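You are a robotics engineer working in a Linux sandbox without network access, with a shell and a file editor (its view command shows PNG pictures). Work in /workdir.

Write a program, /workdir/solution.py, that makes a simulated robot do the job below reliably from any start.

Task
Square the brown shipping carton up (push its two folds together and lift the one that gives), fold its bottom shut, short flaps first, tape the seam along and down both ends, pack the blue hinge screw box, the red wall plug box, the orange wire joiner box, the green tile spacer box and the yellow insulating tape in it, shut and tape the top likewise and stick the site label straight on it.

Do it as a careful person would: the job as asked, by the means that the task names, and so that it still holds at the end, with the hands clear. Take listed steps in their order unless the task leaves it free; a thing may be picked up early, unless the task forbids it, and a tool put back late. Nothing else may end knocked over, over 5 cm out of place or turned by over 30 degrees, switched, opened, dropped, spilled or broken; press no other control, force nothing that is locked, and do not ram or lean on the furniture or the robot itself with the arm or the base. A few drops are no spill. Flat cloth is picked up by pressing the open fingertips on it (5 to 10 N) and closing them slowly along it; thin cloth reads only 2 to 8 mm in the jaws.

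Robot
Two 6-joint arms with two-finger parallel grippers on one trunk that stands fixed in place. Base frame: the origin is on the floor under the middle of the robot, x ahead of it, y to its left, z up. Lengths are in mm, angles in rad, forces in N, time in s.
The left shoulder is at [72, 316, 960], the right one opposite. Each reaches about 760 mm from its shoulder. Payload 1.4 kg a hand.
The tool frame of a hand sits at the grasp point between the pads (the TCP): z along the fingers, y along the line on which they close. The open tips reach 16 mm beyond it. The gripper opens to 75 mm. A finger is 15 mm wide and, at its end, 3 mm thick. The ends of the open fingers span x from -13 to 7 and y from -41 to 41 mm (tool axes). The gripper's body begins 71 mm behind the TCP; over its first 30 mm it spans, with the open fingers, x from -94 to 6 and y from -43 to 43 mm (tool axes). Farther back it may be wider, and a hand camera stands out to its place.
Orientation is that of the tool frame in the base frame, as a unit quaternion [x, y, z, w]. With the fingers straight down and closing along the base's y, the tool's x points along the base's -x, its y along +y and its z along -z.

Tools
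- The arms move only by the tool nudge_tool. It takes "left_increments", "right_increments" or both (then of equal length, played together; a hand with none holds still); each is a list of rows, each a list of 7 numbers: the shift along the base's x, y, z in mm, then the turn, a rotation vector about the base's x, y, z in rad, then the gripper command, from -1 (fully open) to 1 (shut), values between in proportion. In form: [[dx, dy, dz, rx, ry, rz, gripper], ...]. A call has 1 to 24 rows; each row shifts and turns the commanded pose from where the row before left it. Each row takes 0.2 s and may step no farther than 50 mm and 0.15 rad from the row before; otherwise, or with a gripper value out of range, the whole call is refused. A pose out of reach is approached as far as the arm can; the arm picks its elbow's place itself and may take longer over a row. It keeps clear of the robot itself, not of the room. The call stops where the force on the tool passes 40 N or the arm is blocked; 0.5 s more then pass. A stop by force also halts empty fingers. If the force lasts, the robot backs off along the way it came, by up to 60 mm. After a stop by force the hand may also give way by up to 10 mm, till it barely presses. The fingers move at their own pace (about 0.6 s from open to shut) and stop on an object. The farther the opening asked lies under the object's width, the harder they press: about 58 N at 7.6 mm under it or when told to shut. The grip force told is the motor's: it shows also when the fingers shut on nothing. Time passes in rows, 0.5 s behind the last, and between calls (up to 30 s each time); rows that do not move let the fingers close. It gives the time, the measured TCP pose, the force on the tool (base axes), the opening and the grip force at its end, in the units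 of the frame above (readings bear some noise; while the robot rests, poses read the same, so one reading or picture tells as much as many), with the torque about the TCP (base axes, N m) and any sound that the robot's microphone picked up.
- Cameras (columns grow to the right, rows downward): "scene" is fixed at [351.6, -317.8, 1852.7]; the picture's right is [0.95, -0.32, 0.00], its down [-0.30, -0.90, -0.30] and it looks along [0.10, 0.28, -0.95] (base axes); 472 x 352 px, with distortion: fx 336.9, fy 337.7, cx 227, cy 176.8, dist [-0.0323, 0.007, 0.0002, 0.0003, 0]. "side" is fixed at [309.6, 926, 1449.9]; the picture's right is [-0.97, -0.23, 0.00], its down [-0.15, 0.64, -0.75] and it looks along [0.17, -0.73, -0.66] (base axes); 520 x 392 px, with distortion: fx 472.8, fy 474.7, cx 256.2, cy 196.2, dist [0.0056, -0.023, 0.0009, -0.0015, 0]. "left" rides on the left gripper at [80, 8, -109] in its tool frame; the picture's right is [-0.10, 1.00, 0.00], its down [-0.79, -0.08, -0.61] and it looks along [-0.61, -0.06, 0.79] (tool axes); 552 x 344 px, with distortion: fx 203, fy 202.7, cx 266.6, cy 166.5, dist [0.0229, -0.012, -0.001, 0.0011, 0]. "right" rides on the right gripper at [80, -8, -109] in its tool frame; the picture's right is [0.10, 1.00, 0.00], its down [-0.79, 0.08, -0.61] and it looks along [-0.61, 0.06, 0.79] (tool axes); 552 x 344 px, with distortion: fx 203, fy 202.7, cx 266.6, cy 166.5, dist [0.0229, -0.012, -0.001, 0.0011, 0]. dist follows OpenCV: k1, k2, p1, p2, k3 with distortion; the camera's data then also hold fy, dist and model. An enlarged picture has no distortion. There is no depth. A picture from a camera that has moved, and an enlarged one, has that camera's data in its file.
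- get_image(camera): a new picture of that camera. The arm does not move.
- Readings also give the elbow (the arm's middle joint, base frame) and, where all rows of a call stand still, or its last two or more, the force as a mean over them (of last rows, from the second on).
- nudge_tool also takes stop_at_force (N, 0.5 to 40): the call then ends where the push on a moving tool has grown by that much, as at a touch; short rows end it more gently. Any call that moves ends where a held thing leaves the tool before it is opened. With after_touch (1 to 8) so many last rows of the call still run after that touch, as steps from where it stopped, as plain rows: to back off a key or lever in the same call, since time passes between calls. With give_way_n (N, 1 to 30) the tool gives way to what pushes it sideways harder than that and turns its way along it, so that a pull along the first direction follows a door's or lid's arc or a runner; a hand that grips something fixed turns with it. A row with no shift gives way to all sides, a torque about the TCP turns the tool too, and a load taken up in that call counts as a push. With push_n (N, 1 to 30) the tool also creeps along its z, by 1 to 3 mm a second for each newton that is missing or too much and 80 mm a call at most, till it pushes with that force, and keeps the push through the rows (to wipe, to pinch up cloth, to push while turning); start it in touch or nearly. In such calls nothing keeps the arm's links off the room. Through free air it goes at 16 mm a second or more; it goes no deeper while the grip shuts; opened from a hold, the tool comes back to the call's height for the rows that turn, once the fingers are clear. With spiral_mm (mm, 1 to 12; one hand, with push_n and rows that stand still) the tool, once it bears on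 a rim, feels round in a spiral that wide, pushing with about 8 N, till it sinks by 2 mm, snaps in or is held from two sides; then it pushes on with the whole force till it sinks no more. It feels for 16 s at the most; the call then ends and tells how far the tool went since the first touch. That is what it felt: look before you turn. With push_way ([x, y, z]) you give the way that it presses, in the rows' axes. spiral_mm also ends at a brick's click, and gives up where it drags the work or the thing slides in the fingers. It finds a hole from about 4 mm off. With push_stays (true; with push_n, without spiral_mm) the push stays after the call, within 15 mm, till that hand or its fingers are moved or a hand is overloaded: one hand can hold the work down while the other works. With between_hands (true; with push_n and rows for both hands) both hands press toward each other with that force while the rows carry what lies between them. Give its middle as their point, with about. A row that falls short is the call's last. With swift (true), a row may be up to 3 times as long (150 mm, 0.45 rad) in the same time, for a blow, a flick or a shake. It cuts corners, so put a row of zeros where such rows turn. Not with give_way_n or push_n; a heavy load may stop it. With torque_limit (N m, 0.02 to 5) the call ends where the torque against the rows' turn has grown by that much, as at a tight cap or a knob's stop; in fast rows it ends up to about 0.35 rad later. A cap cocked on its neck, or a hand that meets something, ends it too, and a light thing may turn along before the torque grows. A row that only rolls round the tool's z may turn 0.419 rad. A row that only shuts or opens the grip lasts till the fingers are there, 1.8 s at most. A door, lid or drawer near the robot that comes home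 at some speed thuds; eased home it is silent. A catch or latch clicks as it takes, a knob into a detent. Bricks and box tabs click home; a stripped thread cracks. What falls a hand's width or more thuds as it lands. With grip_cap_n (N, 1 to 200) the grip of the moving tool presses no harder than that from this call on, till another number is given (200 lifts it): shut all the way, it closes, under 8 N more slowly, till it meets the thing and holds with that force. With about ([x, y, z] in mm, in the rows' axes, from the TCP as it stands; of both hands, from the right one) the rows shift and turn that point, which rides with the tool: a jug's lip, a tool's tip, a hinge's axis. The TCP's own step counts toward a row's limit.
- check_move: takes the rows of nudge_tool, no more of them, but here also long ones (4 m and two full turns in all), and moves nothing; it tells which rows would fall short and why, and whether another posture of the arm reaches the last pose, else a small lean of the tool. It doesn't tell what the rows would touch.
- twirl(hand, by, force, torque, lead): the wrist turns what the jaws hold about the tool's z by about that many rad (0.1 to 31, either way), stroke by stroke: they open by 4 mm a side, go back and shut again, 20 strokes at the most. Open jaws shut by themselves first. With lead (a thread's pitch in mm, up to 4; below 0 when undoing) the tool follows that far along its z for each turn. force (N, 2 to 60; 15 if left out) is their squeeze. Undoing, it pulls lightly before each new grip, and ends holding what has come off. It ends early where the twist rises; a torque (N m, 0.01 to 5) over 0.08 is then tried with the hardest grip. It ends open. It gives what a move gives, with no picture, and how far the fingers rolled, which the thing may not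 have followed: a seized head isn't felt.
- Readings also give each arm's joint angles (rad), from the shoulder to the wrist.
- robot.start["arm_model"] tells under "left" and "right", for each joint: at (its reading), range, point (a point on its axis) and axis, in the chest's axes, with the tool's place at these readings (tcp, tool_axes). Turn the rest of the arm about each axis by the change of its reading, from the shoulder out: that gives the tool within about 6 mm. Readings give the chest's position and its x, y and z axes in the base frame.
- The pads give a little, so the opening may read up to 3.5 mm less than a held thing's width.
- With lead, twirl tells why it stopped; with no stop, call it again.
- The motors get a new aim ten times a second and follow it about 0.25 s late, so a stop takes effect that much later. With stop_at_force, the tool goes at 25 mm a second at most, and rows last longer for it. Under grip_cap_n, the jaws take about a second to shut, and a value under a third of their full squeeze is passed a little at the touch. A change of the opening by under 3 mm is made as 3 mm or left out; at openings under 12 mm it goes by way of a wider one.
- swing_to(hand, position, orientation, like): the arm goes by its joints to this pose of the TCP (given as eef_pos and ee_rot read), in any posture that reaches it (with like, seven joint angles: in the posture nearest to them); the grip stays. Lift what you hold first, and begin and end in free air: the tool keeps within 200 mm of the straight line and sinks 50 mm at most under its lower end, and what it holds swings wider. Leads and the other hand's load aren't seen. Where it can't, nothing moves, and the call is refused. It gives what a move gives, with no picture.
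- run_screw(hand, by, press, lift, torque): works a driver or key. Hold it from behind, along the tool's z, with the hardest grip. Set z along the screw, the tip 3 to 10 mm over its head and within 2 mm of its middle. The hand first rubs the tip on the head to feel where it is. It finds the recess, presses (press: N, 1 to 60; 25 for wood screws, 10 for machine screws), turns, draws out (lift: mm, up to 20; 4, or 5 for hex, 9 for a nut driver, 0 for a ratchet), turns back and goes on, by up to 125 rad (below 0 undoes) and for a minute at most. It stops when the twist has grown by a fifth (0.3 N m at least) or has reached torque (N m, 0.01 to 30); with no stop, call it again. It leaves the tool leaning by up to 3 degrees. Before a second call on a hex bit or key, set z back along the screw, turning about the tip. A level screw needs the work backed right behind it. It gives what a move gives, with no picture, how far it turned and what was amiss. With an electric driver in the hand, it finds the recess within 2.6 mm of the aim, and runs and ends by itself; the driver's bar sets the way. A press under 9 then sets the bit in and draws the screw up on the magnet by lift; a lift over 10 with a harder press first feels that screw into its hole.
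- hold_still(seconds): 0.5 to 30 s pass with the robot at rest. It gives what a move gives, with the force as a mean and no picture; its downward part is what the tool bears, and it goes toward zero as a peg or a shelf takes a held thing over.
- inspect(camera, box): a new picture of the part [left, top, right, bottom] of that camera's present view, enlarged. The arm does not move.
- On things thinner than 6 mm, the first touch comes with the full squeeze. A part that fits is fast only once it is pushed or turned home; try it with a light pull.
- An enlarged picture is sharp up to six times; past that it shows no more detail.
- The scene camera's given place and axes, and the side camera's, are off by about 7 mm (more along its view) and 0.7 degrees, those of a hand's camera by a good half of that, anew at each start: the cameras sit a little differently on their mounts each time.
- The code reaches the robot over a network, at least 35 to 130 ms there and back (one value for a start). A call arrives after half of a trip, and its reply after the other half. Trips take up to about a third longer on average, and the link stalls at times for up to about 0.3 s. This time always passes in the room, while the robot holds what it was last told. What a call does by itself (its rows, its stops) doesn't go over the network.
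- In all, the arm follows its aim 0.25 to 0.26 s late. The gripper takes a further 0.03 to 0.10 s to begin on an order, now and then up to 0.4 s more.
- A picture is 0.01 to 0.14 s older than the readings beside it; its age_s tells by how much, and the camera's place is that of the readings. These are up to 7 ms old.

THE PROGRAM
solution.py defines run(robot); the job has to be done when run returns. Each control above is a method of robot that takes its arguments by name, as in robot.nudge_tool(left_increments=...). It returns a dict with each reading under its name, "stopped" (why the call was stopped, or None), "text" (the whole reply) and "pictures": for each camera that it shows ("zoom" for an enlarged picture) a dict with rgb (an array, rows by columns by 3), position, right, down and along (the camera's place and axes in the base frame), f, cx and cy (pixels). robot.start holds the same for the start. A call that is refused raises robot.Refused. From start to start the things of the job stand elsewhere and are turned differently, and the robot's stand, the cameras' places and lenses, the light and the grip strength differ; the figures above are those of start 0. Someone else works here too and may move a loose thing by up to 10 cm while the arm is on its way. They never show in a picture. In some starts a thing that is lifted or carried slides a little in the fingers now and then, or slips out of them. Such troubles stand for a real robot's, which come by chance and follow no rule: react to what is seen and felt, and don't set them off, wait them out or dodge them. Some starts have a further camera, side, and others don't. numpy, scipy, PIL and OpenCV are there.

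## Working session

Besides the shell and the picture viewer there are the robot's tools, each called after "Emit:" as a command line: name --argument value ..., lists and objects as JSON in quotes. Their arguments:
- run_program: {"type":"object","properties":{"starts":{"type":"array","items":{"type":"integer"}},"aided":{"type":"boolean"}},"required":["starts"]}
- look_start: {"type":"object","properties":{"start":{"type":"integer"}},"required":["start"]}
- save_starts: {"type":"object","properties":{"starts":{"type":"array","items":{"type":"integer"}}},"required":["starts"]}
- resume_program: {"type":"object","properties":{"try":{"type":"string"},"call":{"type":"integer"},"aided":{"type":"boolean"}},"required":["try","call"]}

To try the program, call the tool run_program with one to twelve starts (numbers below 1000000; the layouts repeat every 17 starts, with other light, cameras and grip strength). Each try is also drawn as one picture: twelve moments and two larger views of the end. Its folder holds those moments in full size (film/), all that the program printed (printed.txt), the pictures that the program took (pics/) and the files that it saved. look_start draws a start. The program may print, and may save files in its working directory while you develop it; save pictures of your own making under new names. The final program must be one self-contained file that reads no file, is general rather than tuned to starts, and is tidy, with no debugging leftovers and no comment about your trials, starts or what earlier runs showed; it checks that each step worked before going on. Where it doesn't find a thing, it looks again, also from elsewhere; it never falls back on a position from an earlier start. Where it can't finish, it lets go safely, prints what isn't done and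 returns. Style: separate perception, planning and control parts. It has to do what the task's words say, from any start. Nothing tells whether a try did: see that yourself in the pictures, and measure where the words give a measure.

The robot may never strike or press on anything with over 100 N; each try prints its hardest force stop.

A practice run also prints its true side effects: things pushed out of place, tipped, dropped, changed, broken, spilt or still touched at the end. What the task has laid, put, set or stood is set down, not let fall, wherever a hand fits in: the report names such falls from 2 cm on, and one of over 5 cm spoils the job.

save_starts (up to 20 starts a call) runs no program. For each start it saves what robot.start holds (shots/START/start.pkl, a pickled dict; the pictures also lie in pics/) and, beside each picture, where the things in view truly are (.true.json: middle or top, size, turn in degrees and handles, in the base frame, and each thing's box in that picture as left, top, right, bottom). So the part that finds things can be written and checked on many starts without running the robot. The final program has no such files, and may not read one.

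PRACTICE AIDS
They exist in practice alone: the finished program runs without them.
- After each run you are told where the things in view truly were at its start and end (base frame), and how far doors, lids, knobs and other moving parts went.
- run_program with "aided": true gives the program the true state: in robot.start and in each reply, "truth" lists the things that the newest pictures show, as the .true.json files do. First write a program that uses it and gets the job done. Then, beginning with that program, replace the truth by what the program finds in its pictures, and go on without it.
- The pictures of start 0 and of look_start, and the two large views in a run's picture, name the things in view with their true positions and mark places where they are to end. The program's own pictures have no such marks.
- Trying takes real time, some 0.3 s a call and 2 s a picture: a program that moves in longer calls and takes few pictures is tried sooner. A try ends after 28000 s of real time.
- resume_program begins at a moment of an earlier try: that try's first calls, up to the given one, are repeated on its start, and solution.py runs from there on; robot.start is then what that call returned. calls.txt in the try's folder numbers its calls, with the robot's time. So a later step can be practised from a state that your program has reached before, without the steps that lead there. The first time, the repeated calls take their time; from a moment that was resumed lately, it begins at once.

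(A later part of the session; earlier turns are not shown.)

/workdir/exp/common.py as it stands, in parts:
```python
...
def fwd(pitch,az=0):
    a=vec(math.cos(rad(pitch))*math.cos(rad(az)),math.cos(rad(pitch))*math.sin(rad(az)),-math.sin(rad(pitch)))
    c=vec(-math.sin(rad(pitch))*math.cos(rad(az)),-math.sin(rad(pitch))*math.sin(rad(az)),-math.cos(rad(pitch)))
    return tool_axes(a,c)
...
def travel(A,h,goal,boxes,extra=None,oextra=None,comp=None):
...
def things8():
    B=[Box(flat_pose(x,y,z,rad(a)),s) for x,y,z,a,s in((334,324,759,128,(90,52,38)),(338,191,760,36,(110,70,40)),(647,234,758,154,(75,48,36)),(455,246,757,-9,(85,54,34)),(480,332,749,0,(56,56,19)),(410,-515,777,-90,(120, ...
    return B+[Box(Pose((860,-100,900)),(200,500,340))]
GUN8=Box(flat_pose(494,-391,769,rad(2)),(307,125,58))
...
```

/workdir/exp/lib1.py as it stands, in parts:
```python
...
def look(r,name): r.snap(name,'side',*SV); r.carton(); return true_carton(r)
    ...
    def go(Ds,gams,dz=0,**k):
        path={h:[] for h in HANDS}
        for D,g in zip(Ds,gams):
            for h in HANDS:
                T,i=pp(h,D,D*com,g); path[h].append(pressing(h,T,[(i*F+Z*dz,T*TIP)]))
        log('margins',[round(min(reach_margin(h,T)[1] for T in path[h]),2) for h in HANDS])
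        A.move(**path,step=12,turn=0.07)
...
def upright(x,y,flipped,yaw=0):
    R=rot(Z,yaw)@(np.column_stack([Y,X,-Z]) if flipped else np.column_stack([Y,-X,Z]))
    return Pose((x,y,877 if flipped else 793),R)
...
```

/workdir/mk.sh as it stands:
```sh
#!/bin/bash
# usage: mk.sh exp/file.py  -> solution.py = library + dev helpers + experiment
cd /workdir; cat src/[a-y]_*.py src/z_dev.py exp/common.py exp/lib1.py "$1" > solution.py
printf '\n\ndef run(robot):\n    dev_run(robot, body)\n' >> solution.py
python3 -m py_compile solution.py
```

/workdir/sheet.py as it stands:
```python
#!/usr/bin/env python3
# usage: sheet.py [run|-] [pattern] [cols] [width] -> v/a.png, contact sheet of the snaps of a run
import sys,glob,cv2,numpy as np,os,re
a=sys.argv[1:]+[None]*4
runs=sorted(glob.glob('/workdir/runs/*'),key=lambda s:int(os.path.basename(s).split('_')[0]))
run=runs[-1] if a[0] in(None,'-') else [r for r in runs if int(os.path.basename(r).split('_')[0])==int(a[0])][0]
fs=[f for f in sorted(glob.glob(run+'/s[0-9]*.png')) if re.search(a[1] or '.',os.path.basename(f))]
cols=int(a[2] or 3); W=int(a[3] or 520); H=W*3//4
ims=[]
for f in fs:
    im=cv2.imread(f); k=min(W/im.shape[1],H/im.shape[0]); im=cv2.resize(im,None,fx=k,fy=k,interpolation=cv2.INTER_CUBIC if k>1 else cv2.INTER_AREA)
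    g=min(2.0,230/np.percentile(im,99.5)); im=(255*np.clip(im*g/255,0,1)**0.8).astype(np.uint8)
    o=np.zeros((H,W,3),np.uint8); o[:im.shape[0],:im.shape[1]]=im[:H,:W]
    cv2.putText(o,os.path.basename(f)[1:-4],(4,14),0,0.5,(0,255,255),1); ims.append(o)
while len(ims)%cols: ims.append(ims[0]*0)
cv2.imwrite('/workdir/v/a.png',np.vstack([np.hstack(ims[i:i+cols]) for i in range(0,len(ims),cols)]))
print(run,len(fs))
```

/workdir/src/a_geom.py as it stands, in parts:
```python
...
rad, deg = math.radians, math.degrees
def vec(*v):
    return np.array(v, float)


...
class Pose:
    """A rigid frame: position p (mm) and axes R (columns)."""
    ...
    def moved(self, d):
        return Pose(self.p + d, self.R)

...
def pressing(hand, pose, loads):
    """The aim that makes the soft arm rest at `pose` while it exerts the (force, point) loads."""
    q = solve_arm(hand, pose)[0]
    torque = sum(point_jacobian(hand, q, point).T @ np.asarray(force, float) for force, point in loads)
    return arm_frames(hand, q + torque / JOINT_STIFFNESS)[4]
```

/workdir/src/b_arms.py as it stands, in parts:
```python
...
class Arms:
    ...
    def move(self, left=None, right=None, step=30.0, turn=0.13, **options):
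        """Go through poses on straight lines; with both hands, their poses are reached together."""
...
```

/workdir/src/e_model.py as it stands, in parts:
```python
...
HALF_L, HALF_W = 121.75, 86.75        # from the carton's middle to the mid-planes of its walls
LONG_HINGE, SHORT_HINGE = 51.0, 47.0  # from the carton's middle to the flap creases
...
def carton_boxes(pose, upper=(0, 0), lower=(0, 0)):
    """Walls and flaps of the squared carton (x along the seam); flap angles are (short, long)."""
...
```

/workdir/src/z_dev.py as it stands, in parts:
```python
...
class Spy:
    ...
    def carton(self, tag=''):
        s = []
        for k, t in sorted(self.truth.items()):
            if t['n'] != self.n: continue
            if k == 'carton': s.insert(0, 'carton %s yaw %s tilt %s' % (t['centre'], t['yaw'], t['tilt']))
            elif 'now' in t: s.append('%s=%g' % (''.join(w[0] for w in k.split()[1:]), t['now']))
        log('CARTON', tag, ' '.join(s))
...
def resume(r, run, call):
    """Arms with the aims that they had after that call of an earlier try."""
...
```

Emit:
resume_program --try "032_start8" --call 106 --aided true

```text
start 8: the program ran to its end; ended at 197 s after 33 calls; force stops 0; side effects: none; picture: runs/033_start8/film.png
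truly, at the start (base frame, mm): brown shipping carton middle [470.0, 0.0, 742.0], turned -90.0 degrees; blue hinge screw box middle [334.0, 324.0, 759.0], turned 128.0 degrees; brown shipping carton inside top [425.0, 0.0, 828.0], turned -90.0 degrees; red wall plug box middle [338.0, 191.0, 760.0], turned 36.0 degrees; orange wire joiner box middle [647.0, 234.0, 758.0], turned 154.0 degrees; green tile spacer box middle [455.0, 246.0, 757.0], turned -9.0 degrees; yellow insulating tape middle [480.0, 332.0, 749.0], turned 23.0 degrees; site label middle [390.0, -515.0, 815.0], turned -90.0 degrees; brown shipping carton back bottom flap middle [376.0, -170.0, 752.0], turned to 0.0 degrees (shut 90.0, open 0.0); brown shipping carton front bottom flap middle [376.0, 0.0, 742.0], turned to 0.0 degrees (shut 90.0, open 0.0); brown shipping carton back wall middle [470.0, -170.0, 752.0], turned to 178.0 degrees (shut 90.0, open 0.0); brown shipping carton left bottom flap middle [380.0, 35.0, 749.0], turned to 0.0 degrees (shut 90.0, open 0.0); brown shipping carton left wall middle [470.0, 35.0, 749.0], turned to 2.0 degrees (shut 90.0, open 0.0); brown shipping carton back top flap middle [564.0, -170.0, 752.0], turned to 0.0 degrees (shut 90.0, open 0.0); brown shipping carton right top flap middle [560.0, -205.0, 745.0], turned to -0.0 degrees (shut 90.0, open 0.0); brown shipping carton left top flap middle [560.0, 35.0, 749.0], turned to 0.0 degrees (shut 90.0, open 0.0)
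truly, at the end (base frame, mm): brown shipping carton middle [355.0, -26.0, 876.0], turned -88.0 degrees; blue hinge screw box middle [334.0, 324.0, 759.0], turned 128.0 degrees; brown shipping carton inside top [442.0, -23.0, 921.0], turned -88.0 degrees; red wall plug box middle [337.0, 193.0, 760.0], turned 35.0 degrees; orange wire joiner box middle [647.0, 234.0, 758.0], turned 154.0 degrees; green tile spacer box middle [455.0, 246.0, 757.0], turned -9.0 degrees; yellow insulating tape middle [480.0, 332.0, 749.0], turned 23.0 degrees; site label middle [390.0, -515.0, 815.0], turned -90.0 degrees; brown shipping carton right bottom flap middle [446.0, -108.0, 939.0], turned to 69.2 degrees (shut 90.0, open 0.0); brown shipping carton left wall middle [438.0, 95.0, 876.0], turned to 87.7 degrees (shut 90.0, open 0.0); brown shipping carton right wall middle [446.0, -148.0, 876.0], turned to 87.7 degrees (shut 90.0, open 0.0); brown shipping carton back bottom flap middle [529.0, -27.0, 970.0], turned to -0.1 degrees (shut 90.0, open 0.0); brown shipping carton front bottom flap middle [355.0, -26.0, 970.0], turned to -0.1 degrees (shut 90.0, open 0.0); brown shipping carton left bottom flap middle [437.0, 57.0, 942.0], turned to 63.7 degrees (shut 90.0, open 0.0); brown shipping carton back wall middle [529.0, -27.0, 876.0], turned to 92.3 degrees (shut 90.0, open 0.0); brown shipping carton left top flap middle [438.0, 95.0, 787.0], turned to -0.0 degrees (shut 90.0, open 0.0)
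truly, parts that move: brown shipping carton back bottom flap turns from 90 (shut) to 0 (open) degrees: 0 at the start, -0.1 to 1.4 on the way, -0.1 at the end; brown shipping carton front bottom flap turns from 90 (shut) to 0 (open) degrees: 0 at the start, -0.1 to 0 on the way, -0.1 at the end; brown shipping carton back wall turns from 90 (shut) to 0 (open) degrees: 178 at the start, 90.3 to 178 on the way, 92.3 at the end; brown shipping carton left bottom flap turns from 90 (shut) to 0 (open) degrees: 0 at the start, -0.8 to 129.8 on the way, 63.7 at the end; brown shipping carton left wall turns from 90 (shut) to 0 (open) degrees: 2 at the start, 2 to 89.7 on the way, 87.7 at the end; brown shipping carton back top flap turns from 90 (shut) to 0 (open) degrees: 0 at the start, 0 to 0 on the way, 0 at the end; brown shipping carton right top flap turns from 90 (shut) to 0 (open) degrees: -0 at the start, -0 to -0 on the way, 0 at the end; brown shipping carton left top flap turns from 90 (shut) to 0 (open) degrees: 0 at the start, 0 to 0 on the way, -0 at the end
```

```bash
cd /workdir; ./lg | grep -v TRUE | cut -c1-200; ./sheet.py - . 5 380
```

```text
 #107 t168 nudge L [446.9 144.6 1004.6] F[-2.3 0.7 -0.9] w0.0 R [445.5 -173.6 958. ] F[1.7 -0.1 0.8] w0.0
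 #108 t170 nudge L [446.1 125. 1006.8] F[1. 1.1 0.6] w0.0 R [445.2 -154.1 957.6] F[-1. -0.7 0.4] w0.0
 #109 t171 nudge L [444.4 97.3 1005.6] F[0.9 3.4 1.3] w0.0 R [445.3 -149.2 958.7] F[-1. -2.8 -0.3] w0.0
CARTON carton [361.0, -14.0, 876.0] yaw -89.0 tilt 90 bbf=1.4 bw=90.4 fbf=0 lbf=19.5 lw=89.6 rbf=3.4 rtf=0 rw=89.6
 #112 t172 nudge L [444.6 69. 990.4] F[-0.2 2.8 1.8] w0.0 R [445.3 -149.9 957.5] F[-0.7 -0.9 -0.8] w0.0
CARTON carton [361.0, -14.0, 876.0] yaw -89.0 tilt 90 bbf=1.4 bw=90.5 fbf=0 lbf=43 lw=89.5 rbf=3.4 rtf=0 rw=89.5
 #114 t174 nudge L [444.5 50.1 967. ] F[0.6 1. 3.9] w0.0 R [446. -151.4 957. ] F[-0.3 0.1 -0.4] w0.0
CARTON carton [361.0, -14.0, 876.0] yaw -89.0 tilt 90 bbf=1.4 bw=90.5 fbf=0 lbf=66.8 lw=89.5 rbf=1.8 rtf=0 rw=89.5
 #116 t175 nudge L [444.6 46.1 939.2] F[-0.7 0.9 1.8] w0.0 R [446.4 -152.4 957.1] F[0.1 0.4 1.2] w0.0
CARTON carton [360.0, -13.0, 876.0] yaw -89.0 tilt 90 bbf=1.4 bw=90.8 fbf=0 lbf=92.6 ltf=-0 lw=89.2 rbf=1.5 rw=89.2
 #118 t177 nudge L [438.8 66.4 910.7] F[-0.4 0.5 2.3] w0.0 R [446.3 -152.3 957. ] F[0. 0.6 0. ] w0.0
CARTON carton [356.0, 5.0, 876.0] yaw -88.0 tilt 90 bbf=1.4 bw=92.5 fbf=0 lbf=118.9 ltf=-0 lw=87.5 rbf=1.5 rw=87.5
 #120 t178 nudge L [434.5 90.6 893.7] F[0.9 -1.5 3.5] w0.0 R [446.3 -152.3 957. ] F[0.1 -0.9 -0.1] w0.0
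CARTON carton [354.0, 33.0, 876.0] yaw -89.0 tilt 90 bbf=1.4 bw=92.8 fbf=0 lbf=129.8 ltf=-0 lw=87.2 rbf=1.4 rw=87.2
 #122 t182 nudge L [446.1 131.2 997.9] F[2. 1.1 0.4] w0.0 R [444.4 -173.8 954.6] F[0. -0.2 -0.1] w0.0
CARTON carton [354.0, 32.0, 876.0] yaw -89.0 tilt 90 bbf=1.4 bw=92.2 fbf=0 lbf=68.8 lw=87.8 rbf=1.4 rtf=0 rw=87.8
 #124 t184 nudge L [440.2 188.7 930.5] F[0.5 0. 0.3] w0.0 R [438.8 -131.2 999.7] F[0.3 0.1 -1.3] w0.0
 #125 t185 nudge L [441. 168. 930.5] F[0.6 0.2 0.1] w0.0 R [437. -110.2 1002.6] F[0. -0.5 0.1] w0.0
 #126 t186 nudge L [440.1 165.4 930.5] F[-0.9 3.9 0.1] w0.0 R [438.9 -83.9 999.8] F[-0.4 -5.3 1.3] w0.0
CARTON carton [355.0, 32.0, 877.0] yaw -89.0 tilt 90 bbf=1.4 bw=92.4 fbf=0 lbf=68.7 ltf=-0 lw=87.6 rbf=17.7 rw=87.6
 #128 t188 nudge L [440.3 165.7 930.7] F[-1.1 1.7 0.2] w0.0 R [437.6 -57.1 984.1] F[1. -3.1 3.5] w0.0
CARTON carton [355.0, 33.0, 876.0] yaw -89.0 tilt 90 bbf=0.8 bw=92.4 fbf=0 lbf=68.7 ltf=-0 lw=87.6 rbf=43.8 rw=87.6
 #130 t189 nudge L [440.7 165.9 931.1] F[-1. 0. 0.4] w0.0 R [437.5 -40.7 963.7] F[-3. -2.7 4. ] w0.0
CARTON carton [355.0, 33.0, 876.0] yaw -89.0 tilt 90 bbf=0.1 bw=92.4 fbf=0 lbf=68.7 ltf=-0 lw=87.6 rbf=67.9 rw=87.6
 #132 t191 nudge L [441. 166.6 930.8] F[1.1 0.2 -0.4] w0.0 R [437.3 -36.5 933.1] F[-0.4 0.6 3.9] w0.0
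CARTON carton [354.0, 32.0, 876.0] yaw -89.0 tilt 90 bbf=-0.1 bw=92.3 fbf=0 lbf=68.7 ltf=-0 lw=87.7 rbf=102.8 rw=87.7
 #134 t192 nudge L [441. 166.6 930.7] F[1.1 0.5 0.3] w0.0 R [426.6 -54.3 900.9] F[0.3 0.6 2.3] w0.0
CARTON carton [352.0, -8.0, 876.0] yaw -88.0 tilt 90 bbf=-0.1 bw=92.3 fbf=0 lbf=68.6 lw=87.7 rbf=121.6 rtf=0 rw=87.7
 #136 t194 nudge L [440.9 166.6 930.7] F[1.2 -0.1 -0.7] w0.0 R [425.4 -70.5 886.3] F[0.4 1.3 2.3] w0.0
CARTON carton [352.0, -27.0, 878.0] yaw -88.0 tilt 90 bw=91.9 fbf=-0 ftf=1.3 lbf=74.7 lw=88.1 rbf=127.7 rtf=0 rw=88.1
 #138 t197 nudge L [439.1 188.7 929.5] F[0.4 -0.2 0.1] w0.0 R [439.6 -114.4 991.3] F[0.3 0.2 0. ] w0.0
CARTON carton [355.0, -26.0, 876.0] yaw -88.0 tilt 90 bbf=-0.1 bw=92.3 fbf=-0.1 lbf=63.7 ltf=-0 lw=87.7 rbf=69.2 rw=87.7
/workdir/runs/033_start8 14
```

View /workdir/v/a.png

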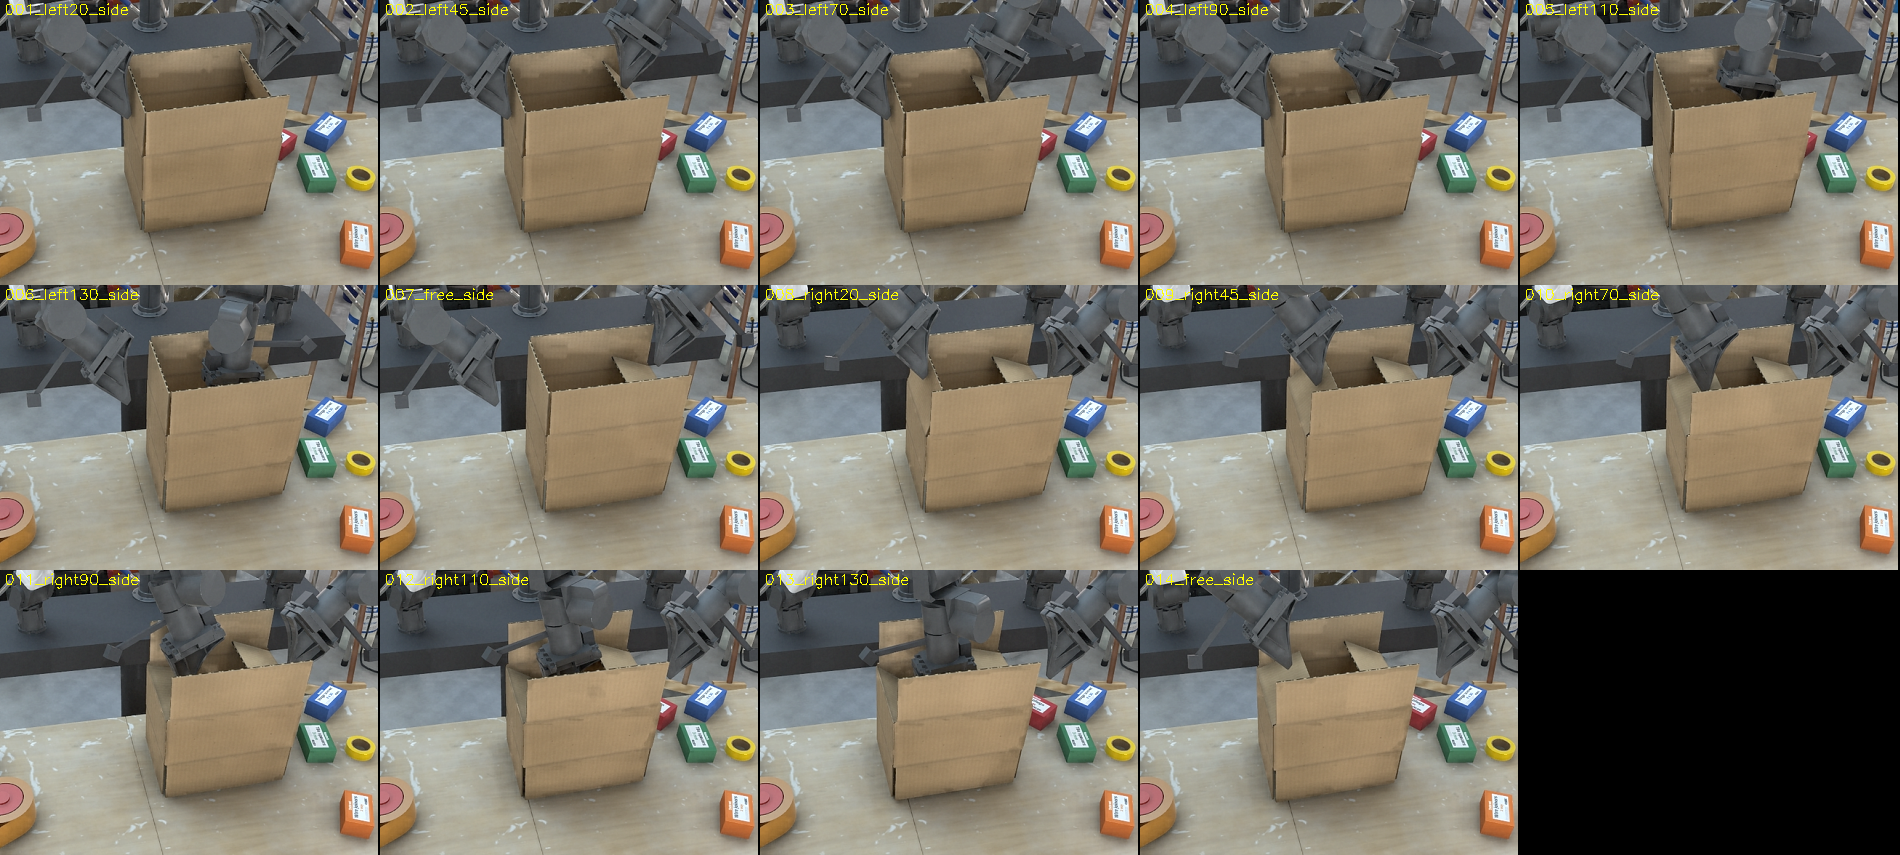

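```bash
cd /workdir
ls runs/ | head -50; ls runs/012*/ | head -40; ls v; ls runs/00[1-4]*/ | head -70
```

```text
002_start8
003_start8
004_start8
005_start8
006_start8
007_start8
008_start8
009_start8
010_start8
011_start8
012_start8
013_start8
014_start8
015_start8
016_start8
017_start8
018_start8
019_start8
020_start8
021_start8
022_start8
023_start8
024_start8
025_start8
026_start8
027_start8
028_start8
029_start8
030_start8
031_start8
032_start8
033_start8
calls.txt
film
film.png
hist.pkl
log.txt
pics
printed.txt
s001_above_side.pkl
s001_above_side.png
s002_p2_side.pkl
s002_p2_side.png
s003_m2_side.pkl
s003_m2_side.png
s004_m8_side.pkl
s004_m8_side.png
s005_m8t_side.pkl
s005_m8t_side.png
s006_up_side.pkl
s006_up_side.png
s007_down_side.pkl
s007_down_side.png
s008_t-20_side.pkl
s008_t-20_side.png
s009_t-35_side.pkl
s009_t-35_side.png
s010_t-50_side.pkl
s010_t-50_side.png
s011_off_side.pkl
s011_off_side.png
solution.py
a.png
all_scene.png
all_side.png
b.png
s0_left.png
s0_right.png
s0_scene.png
s0_side.png
runs/002_start8/:
board.png
board1.png
board2.png
board3.png
board4.png
calls.txt
feeder.png
film
film.png
gun.png
gun2.png
pics
printed.txt
solution.py

runs/003_start8/:
calls.txt
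film
film.png
pics
printed.txt
solution.py

runs/004_start8/:
calls.txt
film
film.png
hist.pkl
log.txt
pics
printed.txt
s001_hand_side.pkl
s001_hand_side.png
s002_hand_scene.pkl
s002_hand_scene.png
s003_hand_scene.pkl
s003_hand_scene.png
s004_hand_scene.pkl
s004_hand_scene.png
s005_hand_scene.pkl
s005_hand_scene.png
s006_hand_scene.pkl
s006_hand_scene.png
s007_hand_right.pkl
s007_hand_right.png
s008_gun_right.pkl
s008_gun_right.png
s009_gun_side.pkl
s009_gun_side.png
s010_gun_side.pkl
s010_gun_side.png
solution.py
```

```bash
cd /workdir; python3 - <<'E'
import cv2,numpy as np
L=lambda f:cv2.resize(cv2.imread(f),(800,600),interpolation=cv2.INTER_CUBIC)
a=[L('runs/002_start8/'+f) for f in('board.png','gun.png')]+[L('runs/012_start8/s004_m8_side.png'),L('runs/004_start8/s009_gun_side.png')]
cv2.imwrite('v/a.png',np.vstack([np.hstack(a[:2]),np.hstack(a[2:])]))
E
```

```text
(no output)
```

View /workdir/v/a.png

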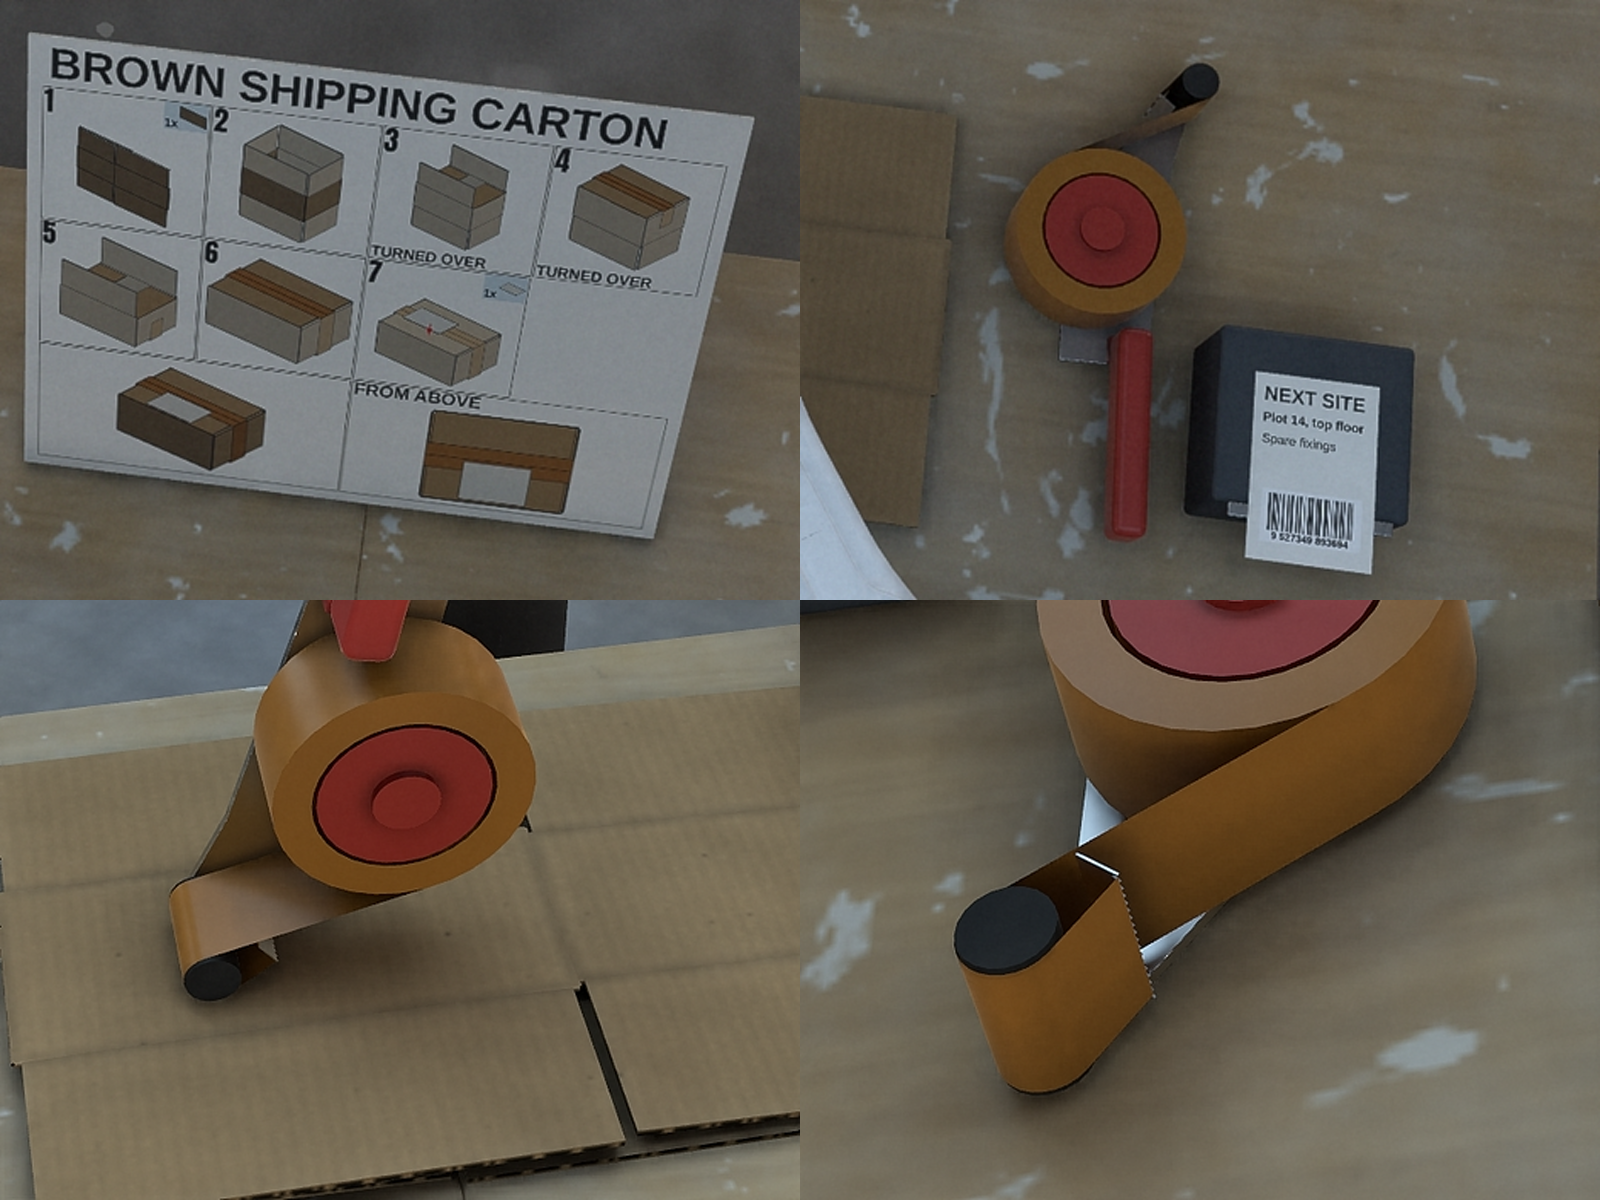

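```bash
cd /workdir; cat >> exp/lib1.py <<'E'
def l_point(C,side,b,d,y,gap=3):
    """point on the outer face of a long flap (side +1 far, -1 near), and its normal"""
    i=-side*X; u=Z*math.cos(rad(b))+i*math.sin(rad(b)); n=-i*math.cos(rad(b))+Z*math.sin(rad(b))
    return C.p+Z*LONG_HINGE-i*HALF_W+u*d+n*gap+Y*y,n
def press_tip(h,p,R,F=(0,0,0),tip=vec(3,0,16)):
    T=Pose(p-R@tip,R); return pressing(h,T,[(F,p)])
E
cat > exp/h1.py <<'E'
def body(r):
    A=resume(r,33,138)
    C=Pose((442,-25,876)); boxes=things8()+[GUN8]+carton_boxes(Pose(C.p,upright(0,0,True).R),lower=(rad(66),0))
    RL=fwd(35,-35); 
    def right(b,d=70,gap=7,F=0,y=-30):
        p,n=l_point(C,1,b,d,y,gap); return press_tip('right',p,fwd(50,85),-n*F)
    def left(b,d,y,gap=3,F=0):
        p,n=l_point(C,-1,b,d,y,gap); return press_tip('left',p,RL,-n*F)
    travel(A,'right',right(0,gap=22).moved(Z*40),boxes); A.go('right',right(0,gap=22))
    travel(A,'left',left(0,40,-30,25),boxes)
    A.move(left=left(0,40,-30),right=right(0),step=8); look(r,'ready')
    a0=0
    for a in (15,30,45,60,75,90):
        bs=np.linspace(a0,a,3)[1:]; a0=a
        A.move(right=[right(b,gap=7-b/22,F=7) for b in bs],left=[left(0,40,-30,F=max(0,7*math.cos(rad(b))-2*math.sin(rad(b)))) for b in bs],step=15)
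        look(r,'far%d'%a)
    A.move(right=right(90,gap=3,F=12),left=[left(0,40,-30,15),left(0,72,40,15),left(0,72,40)],step=15)
    a0=0
    for a in (15,30,45,60,75,90):
        bs=np.linspace(a0,a,3)[1:]; a0=a
        A.move(left=[left(b,72,40,F=7) for b in bs],step=15)
        look(r,'near%d'%a)
    A.move(left=[left(b,72,40,10) for b in (90,70,50,30,10,0)]); look(r,'nearfree')
    A.move(right=[right(b,gap=12) for b in (90,70,50,30,10,0)]); look(r,'free')
E
./mk.sh exp/h1.py
```

```text
(no output)
```

Emit:
resume_program --try "033_start8" --call 138 --aided true

```text
start 8: the program ran to its end; ended at 197 s after 0 calls; force stops 0; side effects: none; picture: runs/034_start8/film.png
truly, at the start (base frame, mm): brown shipping carton middle [470.0, 0.0, 742.0], turned -90.0 degrees; blue hinge screw box middle [334.0, 324.0, 759.0], turned 128.0 degrees; brown shipping carton inside top [425.0, 0.0, 828.0], turned -90.0 degrees; red wall plug box middle [338.0, 191.0, 760.0], turned 36.0 degrees; orange wire joiner box middle [647.0, 234.0, 758.0], turned 154.0 degrees; green tile spacer box middle [455.0, 246.0, 757.0], turned -9.0 degrees; yellow insulating tape middle [480.0, 332.0, 749.0], turned 23.0 degrees; site label middle [390.0, -515.0, 815.0], turned -90.0 degrees; brown shipping carton back bottom flap middle [376.0, -170.0, 752.0], turned to 0.0 degrees (shut 90.0, open 0.0); brown shipping carton front bottom flap middle [376.0, 0.0, 742.0], turned to 0.0 degrees (shut 90.0, open 0.0); brown shipping carton back wall middle [470.0, -170.0, 752.0], turned to 178.0 degrees (shut 90.0, open 0.0); brown shipping carton left bottom flap middle [380.0, 35.0, 749.0], turned to 0.0 degrees (shut 90.0, open 0.0); brown shipping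 carton left wall middle [470.0, 35.0, 749.0], turned to 2.0 degrees (shut 90.0, open 0.0); brown shipping carton back top flap middle [564.0, -170.0, 752.0], turned to 0.0 degrees (shut 90.0, open 0.0); brown shipping carton right top flap middle [560.0, -205.0, 745.0], turned to -0.0 degrees (shut 90.0, open 0.0); brown shipping carton left top flap middle [560.0, 35.0, 749.0], turned to 0.0 degrees (shut 90.0, open 0.0)
truly, at the end (base frame, mm): brown shipping carton middle [355.0, -26.0, 876.0], turned -88.0 degrees; blue hinge screw box middle [334.0, 324.0, 759.0], turned 128.0 degrees; brown shipping carton inside top [442.0, -23.0, 921.0], turned -88.0 degrees; red wall plug box middle [337.0, 193.0, 760.0], turned 35.0 degrees; orange wire joiner box middle [647.0, 234.0, 758.0], turned 154.0 degrees; green tile spacer box middle [455.0, 246.0, 757.0], turned -9.0 degrees; yellow insulating tape middle [480.0, 332.0, 749.0], turned 23.0 degrees; site label middle [390.0, -515.0, 815.0], turned -90.0 degrees; brown shipping carton right bottom flap middle [446.0, -108.0, 939.0], turned to 69.2 degrees (shut 90.0, open 0.0); brown shipping carton left wall middle [438.0, 95.0, 876.0], turned to 87.7 degrees (shut 90.0, open 0.0); brown shipping carton right wall middle [446.0, -148.0, 876.0], turned to 87.7 degrees (shut 90.0, open 0.0); brown shipping carton back bottom flap middle [529.0, -27.0, 970.0], turned to -0.1 degrees (shut 90.0, open 0.0); brown shipping carton front bottom flap middle [355.0, -26.0, 970.0], turned to -0.1 degrees (shut 90.0, open 0.0); brown shipping carton left bottom flap middle [437.0, 57.0, 942.0], turned to 63.7 degrees (shut 90.0, open 0.0); brown shipping carton back wall middle [529.0, -27.0, 876.0], turned to 92.3 degrees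 (shut 90.0, open 0.0); brown shipping carton left top flap middle [438.0, 95.0, 787.0], turned to -0.0 degrees (shut 90.0, open 0.0)
truly, parts that move: brown shipping carton back bottom flap turns from 90 (shut) to 0 (open) degrees: 0 at the start, -0.1 to 1.4 on the way, -0.1 at the end; brown shipping carton front bottom flap turns from 90 (shut) to 0 (open) degrees: 0 at the start, -0.1 to 0 on the way, -0.1 at the end; brown shipping carton back wall turns from 90 (shut) to 0 (open) degrees: 178 at the start, 90.3 to 178 on the way, 92.3 at the end; brown shipping carton left bottom flap turns from 90 (shut) to 0 (open) degrees: 0 at the start, -0.3 to 129.8 on the way, 63.7 at the end; brown shipping carton left wall turns from 90 (shut) to 0 (open) degrees: 2 at the start, 2 to 89.7 on the way, 87.7 at the end; brown shipping carton back top flap turns from 90 (shut) to 0 (open) degrees: 0 at the start, 0 to 0 on the way, 0 at the end; brown shipping carton right top flap turns from 90 (shut) to 0 (open) degrees: -0 at the start, -0 to -0 on the way, 0 at the end; brown shipping carton left top flap turns from 90 (shut) to 0 (open) degrees: 0 at the start, 0 to 0 on the way, -0 at the end
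<run_path>.Blocked: out of reach right [ 528.2  -70.4 1037.5] -0.29
```

```bash
cd /workdir; ./lg | grep -v TRUE | cut -c1-200; ./sheet.py - . 5 380
```

```text
Traceback (most recent call last):
 File "solution.py", line 549, in dev_run
 body(spy)
 ~~~~^^^^^
 File "solution.py", line 747, in body
 travel(A,'right',right(0,gap=22).moved(Z*40),boxes); A.go('right',right(0,gap=22))
 ~~~~~~^^^^^^^^^^^^^^^^^^^^^^^^^^^^^^^^^^^^^^^^^^^^^
 File "solution.py", line 617, in travel
 if m<0: raise Blocked('out of reach %s %s %.2f'%(h,goal.p,m))
 ^^^^^^^^^^^^^^^^^^^^^^^^^^^^^^^^^^^^^^^^^^^^^^^^^^^^^
<run_path>.Blocked: out of reach right [528.2 -70.4 1037.5] -0.29
Traceback (most recent call last):
  File "/workdir/./sheet.py", line 16, in <module>
    cv2.imwrite('/workdir/v/a.png',np.vstack([np.hstack(ims[i:i+cols]) for i in range(0,len(ims),cols)]))
                                   ~~~~~~~~~^^^^^^^^^^^^^^^^^^^^^^^^^^^^^^^^^^^^^^^^^^^^^^^^^^^^^^^^^^^^
ValueError: need at least one array to concatenate
```

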